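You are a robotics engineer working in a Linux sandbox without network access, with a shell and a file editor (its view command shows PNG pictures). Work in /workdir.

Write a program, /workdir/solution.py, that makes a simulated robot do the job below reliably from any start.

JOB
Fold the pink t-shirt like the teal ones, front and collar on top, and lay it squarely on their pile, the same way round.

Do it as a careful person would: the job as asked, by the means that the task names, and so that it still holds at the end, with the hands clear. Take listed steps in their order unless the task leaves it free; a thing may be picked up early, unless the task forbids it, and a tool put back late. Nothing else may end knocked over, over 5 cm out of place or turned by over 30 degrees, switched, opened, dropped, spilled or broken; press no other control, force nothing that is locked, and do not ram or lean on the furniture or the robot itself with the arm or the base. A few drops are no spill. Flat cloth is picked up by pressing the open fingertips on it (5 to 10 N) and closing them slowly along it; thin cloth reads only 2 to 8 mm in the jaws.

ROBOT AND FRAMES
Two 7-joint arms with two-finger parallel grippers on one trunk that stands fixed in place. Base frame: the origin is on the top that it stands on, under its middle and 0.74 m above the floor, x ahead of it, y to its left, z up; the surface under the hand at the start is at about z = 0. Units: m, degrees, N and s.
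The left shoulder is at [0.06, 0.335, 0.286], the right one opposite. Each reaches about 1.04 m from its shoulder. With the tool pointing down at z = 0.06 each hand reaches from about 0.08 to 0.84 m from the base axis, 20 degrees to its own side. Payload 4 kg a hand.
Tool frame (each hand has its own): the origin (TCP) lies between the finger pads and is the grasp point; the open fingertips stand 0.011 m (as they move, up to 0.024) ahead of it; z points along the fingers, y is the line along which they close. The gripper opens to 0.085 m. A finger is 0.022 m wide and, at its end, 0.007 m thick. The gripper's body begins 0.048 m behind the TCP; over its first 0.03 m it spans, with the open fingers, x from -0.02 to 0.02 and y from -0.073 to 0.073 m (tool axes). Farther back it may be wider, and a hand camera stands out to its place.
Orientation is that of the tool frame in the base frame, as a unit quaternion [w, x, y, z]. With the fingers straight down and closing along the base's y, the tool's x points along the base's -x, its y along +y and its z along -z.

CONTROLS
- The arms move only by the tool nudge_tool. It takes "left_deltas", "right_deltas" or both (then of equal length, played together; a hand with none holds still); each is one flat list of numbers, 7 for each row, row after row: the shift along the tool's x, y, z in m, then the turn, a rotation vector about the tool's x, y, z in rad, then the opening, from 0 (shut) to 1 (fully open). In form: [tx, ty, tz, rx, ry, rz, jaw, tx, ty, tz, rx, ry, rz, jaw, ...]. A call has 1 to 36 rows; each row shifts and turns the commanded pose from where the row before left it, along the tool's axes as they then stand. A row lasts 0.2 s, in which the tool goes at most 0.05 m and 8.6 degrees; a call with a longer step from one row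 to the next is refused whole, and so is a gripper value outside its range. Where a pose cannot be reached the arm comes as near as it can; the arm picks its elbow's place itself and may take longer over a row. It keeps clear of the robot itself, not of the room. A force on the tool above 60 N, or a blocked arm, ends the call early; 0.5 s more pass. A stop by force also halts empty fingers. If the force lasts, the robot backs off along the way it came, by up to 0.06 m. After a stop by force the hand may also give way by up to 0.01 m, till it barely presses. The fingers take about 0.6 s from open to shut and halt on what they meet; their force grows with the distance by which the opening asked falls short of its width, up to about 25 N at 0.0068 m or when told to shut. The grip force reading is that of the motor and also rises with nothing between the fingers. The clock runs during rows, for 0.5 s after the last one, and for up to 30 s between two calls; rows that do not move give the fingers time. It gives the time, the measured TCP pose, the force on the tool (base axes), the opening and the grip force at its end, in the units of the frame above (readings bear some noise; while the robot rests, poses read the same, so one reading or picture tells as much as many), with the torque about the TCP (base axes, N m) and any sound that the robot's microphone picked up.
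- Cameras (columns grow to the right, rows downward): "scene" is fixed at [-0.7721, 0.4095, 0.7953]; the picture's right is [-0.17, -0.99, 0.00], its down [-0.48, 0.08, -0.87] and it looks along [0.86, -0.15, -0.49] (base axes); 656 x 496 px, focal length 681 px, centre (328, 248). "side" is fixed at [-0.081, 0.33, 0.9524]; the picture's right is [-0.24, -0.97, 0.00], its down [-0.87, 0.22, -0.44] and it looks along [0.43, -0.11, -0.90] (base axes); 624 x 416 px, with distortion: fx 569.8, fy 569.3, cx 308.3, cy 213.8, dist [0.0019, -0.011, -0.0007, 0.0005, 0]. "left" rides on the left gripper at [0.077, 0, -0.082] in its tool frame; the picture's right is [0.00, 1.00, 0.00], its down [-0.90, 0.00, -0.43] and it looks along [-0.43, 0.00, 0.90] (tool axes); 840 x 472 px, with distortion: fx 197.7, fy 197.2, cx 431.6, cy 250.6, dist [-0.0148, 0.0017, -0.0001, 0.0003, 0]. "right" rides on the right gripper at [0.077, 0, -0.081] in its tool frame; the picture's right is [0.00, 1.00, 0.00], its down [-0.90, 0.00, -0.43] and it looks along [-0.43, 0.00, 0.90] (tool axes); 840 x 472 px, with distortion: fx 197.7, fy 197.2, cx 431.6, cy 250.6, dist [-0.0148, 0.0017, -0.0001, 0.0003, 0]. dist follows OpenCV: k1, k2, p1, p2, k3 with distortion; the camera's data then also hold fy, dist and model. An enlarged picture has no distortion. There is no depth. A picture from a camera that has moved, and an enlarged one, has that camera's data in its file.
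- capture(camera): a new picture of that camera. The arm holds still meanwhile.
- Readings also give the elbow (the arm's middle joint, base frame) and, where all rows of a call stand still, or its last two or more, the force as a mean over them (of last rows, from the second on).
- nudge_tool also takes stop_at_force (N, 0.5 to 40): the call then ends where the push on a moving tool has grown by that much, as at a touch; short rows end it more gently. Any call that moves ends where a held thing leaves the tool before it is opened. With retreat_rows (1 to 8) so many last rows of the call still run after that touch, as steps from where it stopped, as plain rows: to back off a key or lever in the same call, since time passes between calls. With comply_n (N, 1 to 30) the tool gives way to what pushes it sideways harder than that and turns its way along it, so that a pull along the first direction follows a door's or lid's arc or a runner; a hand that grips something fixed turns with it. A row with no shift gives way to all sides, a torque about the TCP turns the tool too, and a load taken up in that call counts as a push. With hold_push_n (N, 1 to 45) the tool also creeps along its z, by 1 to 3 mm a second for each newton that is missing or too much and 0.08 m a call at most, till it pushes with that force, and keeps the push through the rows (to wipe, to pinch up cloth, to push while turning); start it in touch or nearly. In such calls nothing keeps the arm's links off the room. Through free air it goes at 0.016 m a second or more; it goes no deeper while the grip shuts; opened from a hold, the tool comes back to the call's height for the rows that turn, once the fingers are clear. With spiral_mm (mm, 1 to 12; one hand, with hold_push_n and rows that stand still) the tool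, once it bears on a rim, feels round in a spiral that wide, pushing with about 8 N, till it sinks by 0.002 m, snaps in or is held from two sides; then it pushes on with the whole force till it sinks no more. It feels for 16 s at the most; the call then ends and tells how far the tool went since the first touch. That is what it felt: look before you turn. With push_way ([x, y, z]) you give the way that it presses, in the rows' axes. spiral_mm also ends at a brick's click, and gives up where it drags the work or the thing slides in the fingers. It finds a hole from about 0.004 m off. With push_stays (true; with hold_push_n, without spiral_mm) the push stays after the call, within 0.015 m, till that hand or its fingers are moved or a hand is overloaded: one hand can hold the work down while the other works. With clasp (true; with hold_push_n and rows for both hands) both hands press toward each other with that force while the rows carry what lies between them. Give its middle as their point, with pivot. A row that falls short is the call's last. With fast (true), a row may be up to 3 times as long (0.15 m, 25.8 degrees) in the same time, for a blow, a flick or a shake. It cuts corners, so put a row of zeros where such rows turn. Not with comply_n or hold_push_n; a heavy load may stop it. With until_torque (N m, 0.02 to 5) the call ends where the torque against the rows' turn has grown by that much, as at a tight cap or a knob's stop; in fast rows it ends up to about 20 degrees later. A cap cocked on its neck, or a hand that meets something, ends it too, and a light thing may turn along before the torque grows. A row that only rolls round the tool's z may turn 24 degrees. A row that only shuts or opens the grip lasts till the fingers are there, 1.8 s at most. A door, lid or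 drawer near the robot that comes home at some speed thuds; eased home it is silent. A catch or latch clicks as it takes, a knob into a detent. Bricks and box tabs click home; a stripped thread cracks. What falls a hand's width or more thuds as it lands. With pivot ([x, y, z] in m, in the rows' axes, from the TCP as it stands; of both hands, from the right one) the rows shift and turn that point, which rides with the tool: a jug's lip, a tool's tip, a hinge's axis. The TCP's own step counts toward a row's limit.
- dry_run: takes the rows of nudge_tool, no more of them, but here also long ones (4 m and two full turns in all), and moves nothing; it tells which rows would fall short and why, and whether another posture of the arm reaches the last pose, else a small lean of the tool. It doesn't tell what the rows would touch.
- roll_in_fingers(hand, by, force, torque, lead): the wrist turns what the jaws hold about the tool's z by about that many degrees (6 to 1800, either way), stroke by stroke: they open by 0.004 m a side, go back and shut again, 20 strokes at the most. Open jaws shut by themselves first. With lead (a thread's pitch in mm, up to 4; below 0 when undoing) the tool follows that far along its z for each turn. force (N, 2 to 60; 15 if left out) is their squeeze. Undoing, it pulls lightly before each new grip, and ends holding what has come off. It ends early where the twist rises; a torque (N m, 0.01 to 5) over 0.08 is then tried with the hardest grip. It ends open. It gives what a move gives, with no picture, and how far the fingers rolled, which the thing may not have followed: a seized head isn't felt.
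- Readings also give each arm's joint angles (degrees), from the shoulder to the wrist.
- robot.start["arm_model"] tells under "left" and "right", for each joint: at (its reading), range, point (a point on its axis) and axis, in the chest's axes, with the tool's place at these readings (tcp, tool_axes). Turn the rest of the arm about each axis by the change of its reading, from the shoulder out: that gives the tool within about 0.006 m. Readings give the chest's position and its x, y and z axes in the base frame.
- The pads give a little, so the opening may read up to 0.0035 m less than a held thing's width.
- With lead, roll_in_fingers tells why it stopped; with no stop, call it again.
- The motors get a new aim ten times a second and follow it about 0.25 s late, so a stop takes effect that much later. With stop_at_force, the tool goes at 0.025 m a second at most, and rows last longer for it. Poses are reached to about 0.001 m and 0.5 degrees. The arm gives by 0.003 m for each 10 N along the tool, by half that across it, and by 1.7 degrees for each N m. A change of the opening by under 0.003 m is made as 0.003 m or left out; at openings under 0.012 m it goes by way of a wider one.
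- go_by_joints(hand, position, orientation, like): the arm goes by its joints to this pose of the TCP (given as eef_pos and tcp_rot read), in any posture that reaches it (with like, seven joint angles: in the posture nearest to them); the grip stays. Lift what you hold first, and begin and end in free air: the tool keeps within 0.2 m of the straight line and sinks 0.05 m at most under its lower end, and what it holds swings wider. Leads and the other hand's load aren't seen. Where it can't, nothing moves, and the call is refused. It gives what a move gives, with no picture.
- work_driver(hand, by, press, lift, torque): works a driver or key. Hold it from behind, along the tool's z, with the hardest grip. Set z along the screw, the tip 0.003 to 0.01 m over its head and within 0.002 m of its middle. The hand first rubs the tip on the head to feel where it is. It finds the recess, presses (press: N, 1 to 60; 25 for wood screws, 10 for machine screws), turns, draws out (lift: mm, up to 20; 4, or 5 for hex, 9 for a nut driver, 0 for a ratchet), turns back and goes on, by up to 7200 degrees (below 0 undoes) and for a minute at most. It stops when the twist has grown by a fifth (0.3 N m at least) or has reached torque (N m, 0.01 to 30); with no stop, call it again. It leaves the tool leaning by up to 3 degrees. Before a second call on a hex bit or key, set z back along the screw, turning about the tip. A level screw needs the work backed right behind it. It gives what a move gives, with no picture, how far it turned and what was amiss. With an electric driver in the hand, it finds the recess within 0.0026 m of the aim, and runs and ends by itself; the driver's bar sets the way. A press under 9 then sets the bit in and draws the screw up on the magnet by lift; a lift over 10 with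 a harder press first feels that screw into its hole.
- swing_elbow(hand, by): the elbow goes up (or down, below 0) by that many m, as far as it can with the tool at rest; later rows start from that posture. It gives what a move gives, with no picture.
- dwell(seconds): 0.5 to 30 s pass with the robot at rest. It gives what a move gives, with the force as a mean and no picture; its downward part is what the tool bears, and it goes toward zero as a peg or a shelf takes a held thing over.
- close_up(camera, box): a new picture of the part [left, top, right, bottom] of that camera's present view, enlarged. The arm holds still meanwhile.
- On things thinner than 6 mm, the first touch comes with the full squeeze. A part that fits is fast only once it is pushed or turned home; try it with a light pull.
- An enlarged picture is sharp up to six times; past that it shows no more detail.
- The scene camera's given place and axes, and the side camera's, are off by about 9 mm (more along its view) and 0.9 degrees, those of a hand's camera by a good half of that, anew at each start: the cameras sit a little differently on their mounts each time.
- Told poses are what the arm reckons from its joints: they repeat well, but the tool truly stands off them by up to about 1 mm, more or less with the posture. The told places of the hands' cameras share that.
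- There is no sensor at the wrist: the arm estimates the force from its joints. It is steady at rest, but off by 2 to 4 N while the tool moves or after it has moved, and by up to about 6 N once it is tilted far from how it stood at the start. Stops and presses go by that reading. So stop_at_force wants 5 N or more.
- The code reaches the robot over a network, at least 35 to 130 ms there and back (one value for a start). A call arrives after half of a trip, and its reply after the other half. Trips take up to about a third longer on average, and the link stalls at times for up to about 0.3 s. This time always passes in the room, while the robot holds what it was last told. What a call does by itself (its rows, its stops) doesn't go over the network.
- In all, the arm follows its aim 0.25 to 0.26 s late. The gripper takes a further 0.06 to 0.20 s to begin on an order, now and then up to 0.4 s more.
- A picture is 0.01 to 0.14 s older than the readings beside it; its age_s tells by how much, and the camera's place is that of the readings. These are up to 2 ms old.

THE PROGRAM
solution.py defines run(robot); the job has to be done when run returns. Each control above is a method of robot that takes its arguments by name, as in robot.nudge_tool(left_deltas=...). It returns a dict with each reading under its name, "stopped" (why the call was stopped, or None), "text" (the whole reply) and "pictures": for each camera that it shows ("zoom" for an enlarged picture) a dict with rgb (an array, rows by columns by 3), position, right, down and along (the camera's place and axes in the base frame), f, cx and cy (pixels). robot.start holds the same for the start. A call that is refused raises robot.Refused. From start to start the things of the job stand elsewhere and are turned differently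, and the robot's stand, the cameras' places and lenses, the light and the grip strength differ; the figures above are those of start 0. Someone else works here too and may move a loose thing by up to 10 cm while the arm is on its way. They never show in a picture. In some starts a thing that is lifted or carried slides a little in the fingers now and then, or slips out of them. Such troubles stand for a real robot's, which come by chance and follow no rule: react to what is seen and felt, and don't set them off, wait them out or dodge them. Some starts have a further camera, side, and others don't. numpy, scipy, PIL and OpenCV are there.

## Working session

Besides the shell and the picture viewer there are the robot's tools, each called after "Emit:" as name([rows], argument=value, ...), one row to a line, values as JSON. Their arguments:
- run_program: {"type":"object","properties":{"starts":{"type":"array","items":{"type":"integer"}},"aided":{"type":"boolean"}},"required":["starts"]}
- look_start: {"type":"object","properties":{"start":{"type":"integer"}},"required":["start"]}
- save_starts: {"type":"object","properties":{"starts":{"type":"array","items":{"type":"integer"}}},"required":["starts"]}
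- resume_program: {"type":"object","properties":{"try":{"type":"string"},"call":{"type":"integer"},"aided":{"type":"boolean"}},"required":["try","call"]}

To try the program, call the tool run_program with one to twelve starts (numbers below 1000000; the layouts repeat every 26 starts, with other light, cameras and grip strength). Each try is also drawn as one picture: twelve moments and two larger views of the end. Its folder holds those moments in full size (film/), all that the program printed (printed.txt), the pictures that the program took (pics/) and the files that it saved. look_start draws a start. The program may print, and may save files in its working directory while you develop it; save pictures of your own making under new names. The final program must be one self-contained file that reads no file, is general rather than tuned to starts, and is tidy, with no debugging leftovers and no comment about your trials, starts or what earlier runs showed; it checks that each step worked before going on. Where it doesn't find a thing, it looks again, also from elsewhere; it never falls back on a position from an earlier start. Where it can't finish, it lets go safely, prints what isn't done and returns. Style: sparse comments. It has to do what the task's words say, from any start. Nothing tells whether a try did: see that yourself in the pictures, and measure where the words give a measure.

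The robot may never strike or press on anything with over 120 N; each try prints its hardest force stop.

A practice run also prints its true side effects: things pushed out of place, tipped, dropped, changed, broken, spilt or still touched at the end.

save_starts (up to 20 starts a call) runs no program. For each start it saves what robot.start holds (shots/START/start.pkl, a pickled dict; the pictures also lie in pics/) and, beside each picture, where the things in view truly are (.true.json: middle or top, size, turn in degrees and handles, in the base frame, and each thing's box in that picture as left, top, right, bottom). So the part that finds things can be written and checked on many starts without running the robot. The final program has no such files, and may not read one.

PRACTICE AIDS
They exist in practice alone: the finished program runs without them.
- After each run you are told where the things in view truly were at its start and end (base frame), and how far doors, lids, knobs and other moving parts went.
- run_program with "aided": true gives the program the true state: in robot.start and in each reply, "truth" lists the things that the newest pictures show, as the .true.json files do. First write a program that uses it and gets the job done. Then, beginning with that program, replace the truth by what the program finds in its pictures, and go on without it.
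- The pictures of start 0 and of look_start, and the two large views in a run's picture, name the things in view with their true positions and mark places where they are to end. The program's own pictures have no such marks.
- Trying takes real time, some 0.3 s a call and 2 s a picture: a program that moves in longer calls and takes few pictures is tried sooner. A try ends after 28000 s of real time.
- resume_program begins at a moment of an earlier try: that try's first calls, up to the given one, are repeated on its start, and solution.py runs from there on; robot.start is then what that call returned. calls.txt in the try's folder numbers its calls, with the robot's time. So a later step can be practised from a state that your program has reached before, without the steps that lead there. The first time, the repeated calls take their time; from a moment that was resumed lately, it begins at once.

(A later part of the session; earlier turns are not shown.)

```bash
cd /workdir; cat src/c_sight.py
```

```text
# ---------------------------------------------------------------- cameras

def disc(radius):
    return cv2.getStructuringElement(cv2.MORPH_ELLIPSE, (2 * radius + 1,) * 2)


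def opened(mask, radius):
    return cv2.morphologyEx(np.uint8(mask), cv2.MORPH_OPEN, disc(radius)) > 0


def closed(mask, radius):
    return cv2.morphologyEx(np.uint8(mask), cv2.MORPH_CLOSE, disc(radius)) > 0


def blur(image, sigma):
    return cv2.GaussianBlur(np.float32(image), (0, 0), sigma)


def largest(mask):
    labels, count = ndimage.label(mask)
    return labels == 1 + np.bincount(labels.ravel())[1:].argmax() if count else mask


class View:
    """A hand camera's picture as brightness and two colour ratios, each against the table top's."""

    def __init__(self, picture, hand, balls=()):
        self.hand, self.rgb = hand, np.asarray(picture['rgb'])
        self.told = np.array(picture['position']), np.array([picture[k] for k in ('right', 'down', 'along')]).T
        self.eye, self.axes = self.told
        self.k = np.array([[picture['f'], 0, picture['cx']], [0, picture.get('fy', picture['f']), picture['cy']], [0, 0, 1]])
        self.lens = np.array(picture.get('dist', np.zeros(5)), float)
        self.clear = np.ones(self.rgb.shape[:2], np.uint8)
        self.clear[max(0, int(self.k[1, 2] + 0.15 * self.k[1, 1])):] = 0
        for *centre, radius in balls:
            sight = np.subtract(centre, self.eye)
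            if sight @ self.axes[:, 2] > 0.06:
                rim = along(np.arange(12) * np.pi / 6) @ np.linalg.svd(sight[None])[2][1:] * radius + centre
                cv2.fillConvexPoly(self.clear, np.int32(np.clip(self.pixels(rim), -2000, 3000)).T.copy(), 0)
        r, g, b = np.moveaxis(np.log(blur(self.rgb, 0.6) + 4), -1, 0)
        grey = (np.abs(r - g) < 0.22) & (np.abs(b - g) < 0.28) & (self.clear > 0) & (self.rgb.max(-1) < 250)
        self.tone = np.dstack([(r + g + b) / 3, r - g, b - g])
        if grey.sum() > 500:
            self.tone -= np.median(self.tone[grey & (g >= np.percentile(g[grey], 65))], 0)

    def correct(self, error):
        self.eye, self.axes = self.told[0] + self.told[1] @ error[:3], self.told[1] @ turned(error[3:])

    def rays(self, pixels):
        flat = cv2.undistortPoints(np.asarray(pixels, float).reshape(-1, 1, 2), self.k, self.lens)[:, 0]
        return unit(np.c_[flat, np.ones(len(flat))])

    def pixels(self, points):
        ray = (points - self.eye) @ self.axes
        x, y = (ray[..., k] / np.maximum(ray[..., 2], 1e-3) for k in (0, 1))
        k1, k2, p1, p2, _ = self.lens
        rr = x * x + y * y
        gain = np.where(rr < 7, 1 + k1 * rr + k2 * rr * rr, 9)
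        x, y = x * gain + 2 * p1 * x * y + p2 * (rr + 2 * x * x), y * gain + p1 * (rr + 2 * y * y) + 2 * p2 * x * y
        return np.float32(self.k[0, 0] * x + self.k[0, 2]), np.float32(self.k[1, 1] * y + self.k[1, 2])

    def above(self, xy, z):
        """Brightness, redness and blueness at these places on a level plane, and which of them are in sight."""
        u, v = self.pixels(np.dstack([xy, np.zeros(xy.shape[:2]) + z]))
        tone = cv2.remap(self.tone, u, v, cv2.INTER_LINEAR, borderMode=cv2.BORDER_REPLICATE)
        return (*np.moveaxis(tone, -1, 0), cv2.remap(self.clear, u, v, cv2.INTER_NEAREST) > 0)


class Grid:
    """A square map; columns run along x, rows along y."""

    def __init__(self, centre, reach, step):
        self.step, self.corner = step, np.asarray(centre, float)[:2] - reach
        ticks = np.arange(int(2 * reach / step) + 1) * step
        self.xy = self.corner + np.dstack(np.meshgrid(ticks, ticks))

    def read(self, image, xy):
        cell = (np.asarray(xy) - self.corner) / self.step
        return ndimage.map_coordinates(np.float32(image), [cell[..., 1].ravel(), cell[..., 0].ravel()], order=1,
                                       mode='nearest').reshape(cell.shape[:-1])

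    def pick(self, image, xy):
        cell = np.clip((xy - self.corner) / self.step + 0.5, 0, len(image) - 1).astype(int)
        return image[cell[..., 1], cell[..., 0]]

    def depth(self, mask):
        """How far each cell lies inside the mask; below 0 outside."""
        inside, outside = (cv2.distanceTransform(np.uint8(m), cv2.DIST_L2, 5) for m in (mask, ~mask))
        return np.clip(np.where(mask, inside - 0.5, 0.5 - outside) * self.step, -2, 2)

    def draw(self, polygon):
        return cv2.fillPoly(np.zeros(self.xy.shape[:2], np.uint8), [np.int32((polygon - self.corner) / self.step * 16)], 1, shift=4) > 0


def is_pink(light, red, blue):
    return (red > 0.25) & (blue > 0.14 * red) & (blue < 0.6 * red + 0.05) & (light > -2.2)


def is_teal(light, red, blue):
    return (red < -0.3) & (np.abs(blue) < 0.25)


def is_print(light, red, blue):
    return (red > 0.3) & (blue > -0.4 * red) & (blue < 0.05 * red) & (light > -2)


def is_cherry(light, red, blue):
    return (red > 0.8) & (blue > 0)


def is_top(light, red, blue):
    return (np.abs(red) < 0.08) & (np.abs(blue) < 0.08) & (light > -1.1)


def shared_features(views):
    """For each two of the views, the rays to the spots that both show."""
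    sift, found, pairs = cv2.SIFT_create(2000, contrastThreshold=0.008), [], []
    for view in views:
        grey = np.uint8(np.sqrt(cv2.cvtColor(view.rgb, cv2.COLOR_RGB2GRAY) / 255) * 255)
        keys, marks = sift.detectAndCompute(grey, view.clear)
        if len(keys) > 10:
            found.append((view, view.rays([k.pt for k in keys]), marks))
    for (a, ra, ma), (b, rb, mb) in itertools.combinations(found, 2):
        if dist(a.told[0], b.told[0]) > 0.05:
            matches = cv2.BFMatcher().knnMatch(ma, mb, k=2)
            i, j = np.array([(m.queryIdx, m.trainIdx) for m, n in matches if m.distance < 0.8 * n.distance], int).reshape(-1, 2).T
            pairs.append((a, b, ra[i], rb[j]))
    return pairs


def mount_errors(pairs):
    """How each camera sits off its told place: rays to one spot have to meet."""
    def misses(x):
        out = []
        for a, b, ra, rb in pairs:
            for view in (a, b):
                view.correct(x.reshape(2, 6)[HANDS.index(view.hand)])
            base, ra, rb = unit(b.eye - a.eye), ra @ a.axes.T, rb @ b.axes.T
            na, nb = np.cross(base, ra), np.cross(base, rb)
            out.append((na * rb).sum(1) / np.sqrt((na * na).sum(1) + (nb * nb).sum(1) + 1e-9))
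        return out

    x, spread = np.zeros(12), np.tile([0.003] * 3 + [0.005] * 3, 2)
    for limit, noise in ((0.035, 0.008), (0.012, 0.004), (0.005, 0.003)):
        pairs = [(a, b, ra[abs(m) < limit], rb[abs(m) < limit]) for (a, b, ra, rb), m in zip(pairs, misses(x))]
        x = optimize.least_squares(lambda x: np.concatenate([np.arcsinh(m / noise) for m in misses(x)] + [x / spread]), x, x_scale=spread).x
    return dict(zip(HANDS, x.reshape(2, 6)))


# ---------------------------------------------------------------- the table and the pile

def place(points, pose):
    """From a garment's own axes (across, toward its collar) to the table."""
    pose, points = np.asarray(pose), np.asarray(points)
    ahead = along(pose[..., None, 2])
    flat = points.reshape(-1, 2)
    return (pose[..., None, :2] - flat[:, :1] * perp(ahead) + flat[:, 1:] * ahead).reshape(pose.shape[:-1] + points.shape)


def local(points, pose):
    ahead, offset = along(pose[2]), np.asarray(points)[..., :2] - pose[:2]
    return np.stack([offset @ -perp(ahead), offset @ ahead], -1)


def votes(views, grid, z, test):
    """In what share of the views each cell passes the test, and in how many it is seen."""
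    yes = seen = 0
    for view in views:
        *tone, clear = view.above(grid.xy, z)
        yes, seen = yes + (test(*tone) & clear), seen + clear
    return yes / np.maximum(seen, 1), seen


def find_table(views):
    """The four edges of the top as (outward normal, offset), and those of them that have a wall behind."""
    grid = Grid((0.2, 0), 1.0, 0.004)

    def bare(light, red, blue):
        crack = light < cv2.morphologyEx(light, cv2.MORPH_CLOSE, disc(3)) - 0.22
        cloth = cv2.dilate(np.uint8(is_pink(light, red, blue) | is_teal(light, red, blue)), disc(4)) > 0
        return is_top(light, red, blue) & ~crack | cloth

    share, seen = votes(views, grid, 0, bare)
    on, off = share > 0.6, (share <= 0.6) & (seen > 0)
    solid = opened(on, 4)
    rim = grid.xy[off & (cv2.dilate(np.uint8(solid), disc(1)) > 0)]
    seed = np.array([0.15, 0])

    def support(normal, points):
        points = points[grid.read(solid, points - 0.02 * normal) > 0.5]
        counts = np.histogram(points @ normal - seed @ normal, np.arange(0.1, 1.1, grid.step))[0]
        return np.convolve(counts, [1, 1, 1], 'same') * grid.step

    def nearest_edge(normal, points):
        lengths = support(normal, points)
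        if lengths.max() < 0.08:
            return normal, (grid.xy[solid] @ normal).max()
        first = np.argmax(lengths >= min(0.2, lengths.max()))
        return normal, seed @ normal + 0.1 + grid.step * (first + lengths[first:first + 4].argmax())

    normals = max(along(np.radians(np.arange(0, 90, 0.5)[:, None] + [0, 90, 180, 270])),
                  key=lambda normals: sum(support(normal, rim).max() for normal in normals))
    edges = [nearest_edge(normal, rim) for normal in normals]
    for _ in range(2):  # only the rim between an edge's two neighbours counts: another table may stand behind
        edges = [nearest_edge(normal, rim[margin([edges[k - 1], edges[k - 3]], rim) > 0]) for k, normal in enumerate(normals)]
    floor = votes(views, grid, 0, lambda light, red, blue: blue < -0.3)[0] > 0.5
    beyond = [grid.xy @ normal - offset for normal, offset in edges]
    walls = []
    for k, edge in enumerate(edges):
        band = (beyond[k] > 0.04) & (beyond[k] < 0.3) & (beyond[k - 1] < 0) & (beyond[(k + 1) % 4] < 0) & (seen > 0)
        if band.sum() < 200 or floor[band].mean() < 0.1 and on[band].mean() < 0.5:
            walls.append(edge)
    return edges, walls


def mirrored(half):
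    half = np.array(half, float)
    return np.vstack([half, half[-2:0:-1] * [-1, 1]])


def outline(polygon, spacing):
    """Evenly spaced points round a polygon that runs anticlockwise, their outward normals and their sides' numbers."""
    points, normals, sides = [], [], []
    for k, (a, b) in enumerate(zip(polygon, np.roll(polygon, -1, 0))):
        count = max(1, round(dist(a, b) / spacing))
        points += [a + (b - a) * (i + 0.5) / count for i in range(count)]
        normals += [-perp(unit(b - a))] * count
        sides += [min(k, len(polygon) - 1 - k)] * count
    return np.array(points), np.array(normals), np.array(sides)


# Patterns, from the middle of the bottom edge round the right side to the neck.
FOLDED = mirrored([[0, -0.11], [0.082, -0.106], [0.09, -0.01], [0.09, 0.086], [0.062, 0.096], [0.05, 0.107], [0.025, 0.097], [0, 0.095]])
SHIRT = mirrored([[0, -0.212], [0.158, -0.212], [0.158, 0.032], [0.195, 0.021], [0.24, 0.095], [0.125, 0.172], [0.06, 0.198],
                  [0.047, 0.212], [0.025, 0.202], [0, 0.2]])
HEM, SEAM, UNDERARM, CUFF, SLEEVE, SHOULDER, COLLAR = range(7)
PRINT = np.array([-0.003, -0.017])  # the middle of the cupcake's dark part
CHERRY = np.array([-0.003, 0.063])
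NECKLINE = outline(mirrored([[0, 0.1455], [0.013, 0.147], [0.025, 0.151], [0.04, 0.164], [0.052, 0.183], [0.057, 0.198], [0, 0.2]]), 0.004)[0]
NECKLINE = NECKLINE[NECKLINE[:, 1] < 0.195]
FOLD = 0.09  # from the shirt's middle to each side fold
PILE_TOP = 0.042
PILE_SIZE = np.array([0.189, 0.229])


def find_pile(views, edges):
    """The pose of the top teal shirt, by how much its outline misses the pattern, and how much worse another way round fits."""
    grid = Grid((0.25, 0), 0.8, 0.002)
    (top, seen), (foot, _) = (votes(views, grid, z, is_teal) for z in (PILE_TOP - 0.006, 0.012))
    mask = largest(opened((top > 0.9) & (foot > 0.9) & (margin(edges, grid.xy) > -0.03), 2))
    if mask.sum() * grid.step ** 2 < 0.015:
        return None, 1.0, 0.0
    depth, points = grid.depth(ndimage.binary_fill_holes(mask)), outline(FOLDED, 0.006)[0]
    known = grid.depth((seen > 0) & ~opened(votes(views, grid, PILE_TOP, is_pink)[0] > 0, 2)) > 0.008
    centre, _, turn = cv2.minAreaRect(np.float32(grid.xy[mask]))

    def misses(x):
        spots = place(points, x[:3])
        return np.r_[np.where(grid.read(known, spots) > 0.5, grid.read(depth, spots) - x[3], 0.002), 3 * x[3]]

    fits = [optimize.least_squares(misses, [*centre, np.radians(turn + 90 * k), 0], loss='soft_l1', f_scale=0.004, x_scale=[1, 1, 10, 1])
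            for k in range(4)]
    best, second = sorted(fits, key=lambda fit: fit.cost)[:2]
    return best.x[:3], np.sqrt(np.mean(best.fun ** 2)) + over(abs(best.x[3]), 0.004), second.cost / best.cost


def margin(edges, xy):
    return np.min([offset - xy @ normal for normal, offset in edges], 0)


# ---------------------------------------------------------------- the shirt

def shirt_mask(views, grid, z):
    """The cells that every view shows as shirt, and those of them that show its print."""
    hits, marks, seen = 0, 0, 0
    for view in views:
        light, red, blue, clear = view.above(grid.xy, z)
        pink, brown = opened(is_pink(light, red, blue), 1), opened(is_print(light, red, blue), 2)
        cream = opened((blur(red - blue, 1) > 0.08) & (red < 0.3) & (light > -0.9), 2) & (grid.depth(brown) > -0.06)
        round_cherry = pink & (grid.depth(largest(opened(is_cherry(light, red, blue), 2))) > -0.088)
        if round_cherry.any():
            cream |= grid.draw(cv2.convexHull(np.float32(grid.xy[round_cherry]))[:, 0])
        hits = hits + (ndimage.binary_fill_holes(closed(pink | brown | cream, 1)) & clear)
        marks, seen = marks + (brown & clear), seen + clear
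    return (hits == seen) & (seen > 0), (marks == seen) & (seen > 0), seen


class Cloth:
    """The shirt from above: its outline and the stitching along it."""

    def __init__(self, views, centre, edges, floor=0.0, reach=0.36):
        self.views, self.floor, self.grid = views, floor, Grid(centre, reach, 0.002)
        grid = self.grid
        mask, marks, seen = shirt_mask(views, grid, floor + 0.004)
        self.mask = largest(opened(mask & (margin(edges, grid.xy) > -0.06), 1))
        self.area = self.mask.sum() * grid.step ** 2
        self.found = self.area > 0.004
        if not self.found:
            return
        self.cells = grid.xy[self.mask]
        self.centre = self.cells.mean(0)
        self.print = grid.xy[marks & self.mask]
        self.footing = np.minimum(grid.depth(self.mask), margin(edges, grid.xy) - 0.004)
        contour = max(cv2.findContours(np.uint8(self.mask), cv2.RETR_EXTERNAL, cv2.CHAIN_APPROX_NONE)[0], key=len)[::-1, 0]
        path = ndimage.gaussian_filter1d(grid.corner + contour * grid.step, 1.5, axis=0, mode='wrap')
        length = np.r_[0, np.cumsum(dist(path[1:], path[:-1]))]
        self.rim = np.stack([np.interp(np.arange(0, length[-1], 0.004), length, path[:, k]) for k in (0, 1)], -1)
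        self.normals = -perp(unit(np.roll(self.rim, -3, 0) - np.roll(self.rim, 3, 0)))
        self.hidden = grid.read(np.pad(seen[1:-1, 1:-1] == 0, 1, constant_values=True), self.rim + 0.006 * self.normals) > 0.2
        self.stitched = self.stitching()

    def stitching(self):
        """How clearly a dark line runs along the rim, a finger's width inside it."""
        inward, aside = np.arange(0.003, 0.0235, 0.001), np.arange(-0.012, 0.0125, 0.002)
        xy = self.rim[:, None, None] - inward[:, None, None] * self.normals[:, None, None] + aside[:, None] * perp(self.normals)[:, None, None]
        total = count = 0
        for view in self.views:
            light, _, _, clear = view.above(xy.reshape(len(xy), -1, 2), self.floor + 0.004)
            profile = light.reshape(xy.shape[:-1]).mean(-1)
            dip = np.minimum(profile[:, :-8], profile[:, 8:]) - profile[:, 4:-4]
            total, count = total + dip.max(1) * clear.all(1), count + clear.all(1)
        return total / np.maximum(count, 1)

    def grip(self, target, jaws, width, firm=0.0):
        """The place nearest to the target at which both fingertips stand on the cloth; `firm` resists a shift along the jaws."""
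        spots = self.cells[np.argsort(dist(self.cells, target))[:1500]]
        pads = place([[a, b * width / 2] for a in (-0.009, 0.009) for b in (-1, 1)], [0, 0, jaws])
        short = over(0.003, self.grid.read(self.footing, spots[:, None] + pads)).max(1)
        return spots[np.argmin(dist(spots, target) + 2.5 * short + firm * np.abs((spots - target) @ along(jaws)))]

    def tips(self):
        """The corners that stand out of the outline, each with how much it looks like a free end of the shirt."""
        filled = self.grid.read(cv2.filter2D(np.float32(self.mask), -1, disc(20) / disc(20).sum()), self.rim)
        found = []
        for k in np.flatnonzero((filled == ndimage.minimum_filter1d(filled, 15, mode='wrap')) & (filled < 0.44) & ~self.hidden):
            inward = unit(self.cells[dist(self.cells, self.rim[k]) < 0.04].mean(0) - self.rim[k])
            stitched = np.mean(np.roll(self.stitched, 6 - k)[:13] > 0.025)
            found.append((self.rim[k] + 0.016 * inward, 0.15 * (0.44 - filled[k]) + 0.04 * min(stitched, 0.35)))
        return found


class Fit:
    """The shirt's pattern laid over the outline, with some shear and stretch; `seen` marks where the two agree."""
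    points, normals, parts = outline(SHIRT, 0.012)
    weights = np.where((parts > SEAM) & (parts < SHOULDER), 0.4, 1.0) * np.where(parts >= COLLAR, 1.5, 1)

    def __init__(self, cloth, pose):
        self.cloth, self.x = cloth, np.r_[pose, 0, 0, 0]
        for reach in (0.025, 0.018, 0.012, 0.01):
            near, seen = self.match(reach)
            target, normal, points = cloth.rim[near[seen]], cloth.normals[near[seen]], self.points[seen]
            weight = self.weights[seen, None] / 0.012
            prior = np.diag(1 / np.array([0.05, 0.05, 0.3, 0.1, 0.04, 0.03]))
            slopes = np.stack([((self.place(points, self.x + 1e-4 * e) - self.place(points)) * normal).sum(1) / 1e-4 for e in np.eye(6)], 1)
            misses = ((target - self.place(points)) * normal).sum(1, keepdims=True)
            step = np.linalg.lstsq(np.vstack([slopes * weight, prior]), np.r_[(misses * weight)[:, 0], 0, 0, 0, -prior[3:, 3:] @ self.x[3:]], rcond=None)
            self.x = self.x + step[0]
        self.near, self.seen = self.match(0.011)
        self.stitched = self.seen & (cloth.stitched[self.near] > 0.025)
        inside = cloth.grid.draw(self.place(SHIRT))
        self.stray = (cloth.mask & (cloth.grid.depth(inside) < -0.012)).sum() * cloth.grid.step ** 2
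        self.cover = (cloth.mask & inside).sum() / max(inside.sum(), 1)
        worth = self.weights * np.where(self.parts == HEM, np.where(self.stitched, 1.6, 0.2), 1) \
            * np.where((self.parts == SEAM) & self.stitched, 0.3, 1)
        self.score = 0.012 * worth[self.seen].sum() - 18 * self.stray
        self.pose = self.x[:3]

    def place(self, points, x=None):
        x = self.x if x is None else x
        return place(np.asarray(points) @ [[1 + x[4], x[3] / 2], [x[3] / 2, 1 + x[5]]], x[:3])

    def match(self, reach):
        spots = self.place(self.points)
        agree = place(self.normals, [0, 0, self.x[2]]) @ self.cloth.normals.T
        apart = dist(spots[:, None], self.cloth.rim) + (agree < 0.86) + self.cloth.hidden
        return apart.argmin(1), apart.min(1) < reach

    def share(self, flags, part, side=0, near=None, reach=0.05):
        """How much of a part of the pattern, on one side or near a point, is flagged."""
        chosen = (self.parts == part) & (self.points[:, 0] * side >= 0)
        if near is not None:
            chosen &= dist(self.points, near) < reach
        return flags[chosen].mean()

    @classmethod
    def best(cls, cloth):
        rim, normals, stitched = cloth.rim[::2], cloth.normals[::2], cloth.stitched[::2] > 0.025
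        worth = cls.weights[:, None] * np.where(cls.parts[:, None] == HEM, np.where(stitched, 1.6, 0.2), 1)
        grid, peaks = Grid(cloth.centre, 0.2, 0.008), []
        bins = [grid.corner[k] + grid.step * (np.arange(len(grid.xy) + 1) - 0.5) for k in (1, 0)]
        for angle in np.radians(np.arange(0, 360, 4)):
            i, j = np.nonzero(place(cls.normals, [0, 0, angle]) @ normals.T > 0.93)
            centres = rim[j] - place(cls.points, [0, 0, angle])[i]
            tally = blur(np.histogram2d(centres[:, 1], centres[:, 0], bins, weights=worth[i, j])[0], 1)
            peaks.append((tally.max(), np.r_[grid.xy.reshape(-1, 2)[tally.argmax()], angle]))
        peaks.sort(key=lambda peak: -peak[0])
        return max((cls(cloth, pose) for _, pose in peaks[:24]), key=lambda fit: fit.score)


class Front:
    """The shirt's chest, by the cherry of its print and the seam of its collar; `creased` is the area of dark lines on it."""

    def __init__(self, cloth):
        grid, poses, creased = Grid(cloth.centre, 0.26, 0.001), [], []
        inside = cloth.grid.read(cloth.footing, grid.xy)
        for view in cloth.views:
            light, red, blue, clear = view.above(grid.xy, cloth.floor + 0.008)
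            cherry = largest(opened(is_cherry(light, red, blue) & (inside > 0) & clear, 2))
            if not 60 < cherry.sum() < 300:
                continue
            spot = grid.xy[cherry].mean(0)
            cream = grid.xy[(red < 0.25) & (inside > 0.002) & (dist(grid.xy, spot) < 0.055)]
            if len(cream) < 1200:
                continue
            dark = cv2.morphologyEx(blur(light, 1), cv2.MORPH_BLACKHAT, disc(4))
            turn, shift = np.meshgrid(heading(spot - cream.mean(0)) + np.radians(np.arange(-12, 12.5, 0.5)), np.arange(-0.008, 0.009, 0.001))
            tries = np.dstack([spot + shift[..., None] * along(turn), turn]).reshape(-1, 3)
            seam = np.median(grid.read(dark, place(NECKLINE - CHERRY, tries)), 1)
            if seam.max() > 0.035:
                pose = np.r_[place(-CHERRY, np.r_[spot, tries[seam.argmax(), 2]]), tries[seam.argmax(), 2]]
                cells = local(grid.xy, pose)
                plain = (inside > 0.012) & (np.abs(cells[..., 0]) < 0.105) & (cells[..., 1] < 0.13) & (grid.depth(np.abs(red - 0.5) < 0.25) > 0.008)
                poses.append(np.r_[pose[:2], along(pose[2])])
                creased.append((plain & (blur(dark, 1.5) > 0.075)).sum() * grid.step ** 2)
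        self.found = bool(poses)
        if self.found:
            mean = np.mean(poses, 0)
            self.pose, self.creased = np.r_[mean[:2], heading(mean[2:])], min(creased)


class Half:
    """The shirt folded across its middle. `pose` is the middle of the crease; from there, at each side fold, `ends` is
    how far the cloth reaches and `shoulders` how far its top layer does."""

    def __init__(self, cloth, front):
        self.found = self.good = False
        if not front.found or local(cloth.cells, front.pose)[:, 1].min() < -0.08:
            return
        pose = front.pose
        for reach in (0.04, 0.015, 0.008):
            rim, normals = local(cloth.rim, pose), local(cloth.normals, [0, 0, pose[2]])
            crease = rim[(normals[:, 1] < -0.85) & (np.abs(np.abs(rim[:, 0]) - 0.095) < 0.05) & (np.abs(rim[:, 1]) < reach)]
            if min((crease[:, 0] > 0).sum(), (crease[:, 0] < 0).sum()) < 12:
                return
            slope, offset = np.polyfit(*crease.T, 1)
            pose = np.r_[place([0, offset], pose), pose[2] + slope]
        self.pose = np.r_[place([local(place([0, 0.1], front.pose), pose)[0], 0], pose), pose[2]]
        rim, cells = local(cloth.rim, self.pose), local(cloth.cells, self.pose)

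        def top(u):
            return cells[np.abs(cells[:, 0] - u) < 0.008, 1].max(initial=0)

        self.ends = {side: top(side * FOLD) for side in (1, -1)}
        self.shoulders = {side: local(place([side * FOLD, 0.193], front.pose), self.pose)[1] for side in (1, -1)}
        self.hems = {side: min(self.ends[side], 0.408 - self.shoulders[side]) for side in (1, -1)}
        self.length = max(local(place([0, 0.213], front.pose), self.pose)[1], *self.ends.values())
        self.widths = {side: (cells[:, 0] * side).max() for side in (1, -1)}
        waist = rim[rim[:, 1] < 0.025, 0]
        self.found, self.waist, self.skew = True, (waist.min(), waist.max()), wrap(front.pose[2] - pose[2])
        self.good = (abs(self.skew) < 0.09 and front.creased < 0.0001 and 0.142 < min(-waist.min(), waist.max()) and np.abs(waist).max() < 0.185
                     and 0.191 < np.mean(list(self.shoulders.values())) < 0.208 and self.length < 0.23)


def flaws(cloth, front, pile, leeway):
    """What is wrong with the folded shirt as it lies on the pile, with this share of each tolerance allowed."""
    grid, cells, rim = cloth.grid, local(cloth.cells, pile), local(cloth.rim, pile)
    low, high, depth = cells.min(0), cells.max(0), grid.depth(cloth.mask)
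    middle, size = (low + high) / 2, high - low
    bare = opened(votes(cloth.views, grid, PILE_TOP - 0.006, is_teal)[0] > 0.9, 1) & (depth < -0.015)
    sides = [rim[((rim[:, k] - middle[k]) * sign > 0) & (np.abs(rim[:, 1 - k] - middle[1 - k]) < 0.4 * size[1 - k]), k] * sign
             for k in (0, 1) for sign in (1, -1)]
    ends = high[0], -low[0], high[1] - 0.006, -low[1]
    misses = {'its edges are off those of the pile': max((np.abs(middle) + np.abs(size - PILE_SIZE) / 2).max() / 0.024, bare.sum() / 150),
              'it is not the size of the others': np.abs(size - PILE_SIZE).max() / 0.024,
              'a part sticks out': max(end - np.median(side) if len(side) else 1 for side, end in zip(sides, ends)) / 0.015,
              'it is not square': max((1 - cloth.area / size.prod()) / 0.18, -grid.read(depth, place(FOLDED, pile)).min() / 0.03),
              'its front and collar are not on top': 2 * (not front.found)}
    if front.found:
        collar = local(place([0, 0.2], front.pose), pile)
        misses['its collar is not in the middle of the collar end'] = max(
            abs(collar[0] - middle[0]) / 0.024, (high[1] - collar[1]) / 0.035, abs(wrap(front.pose[2] - pile[2])) / 0.17)
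        misses['it is not smooth'] = front.creased / 0.0002
    return [words for words, miss in misses.items() if miss > leeway]
```

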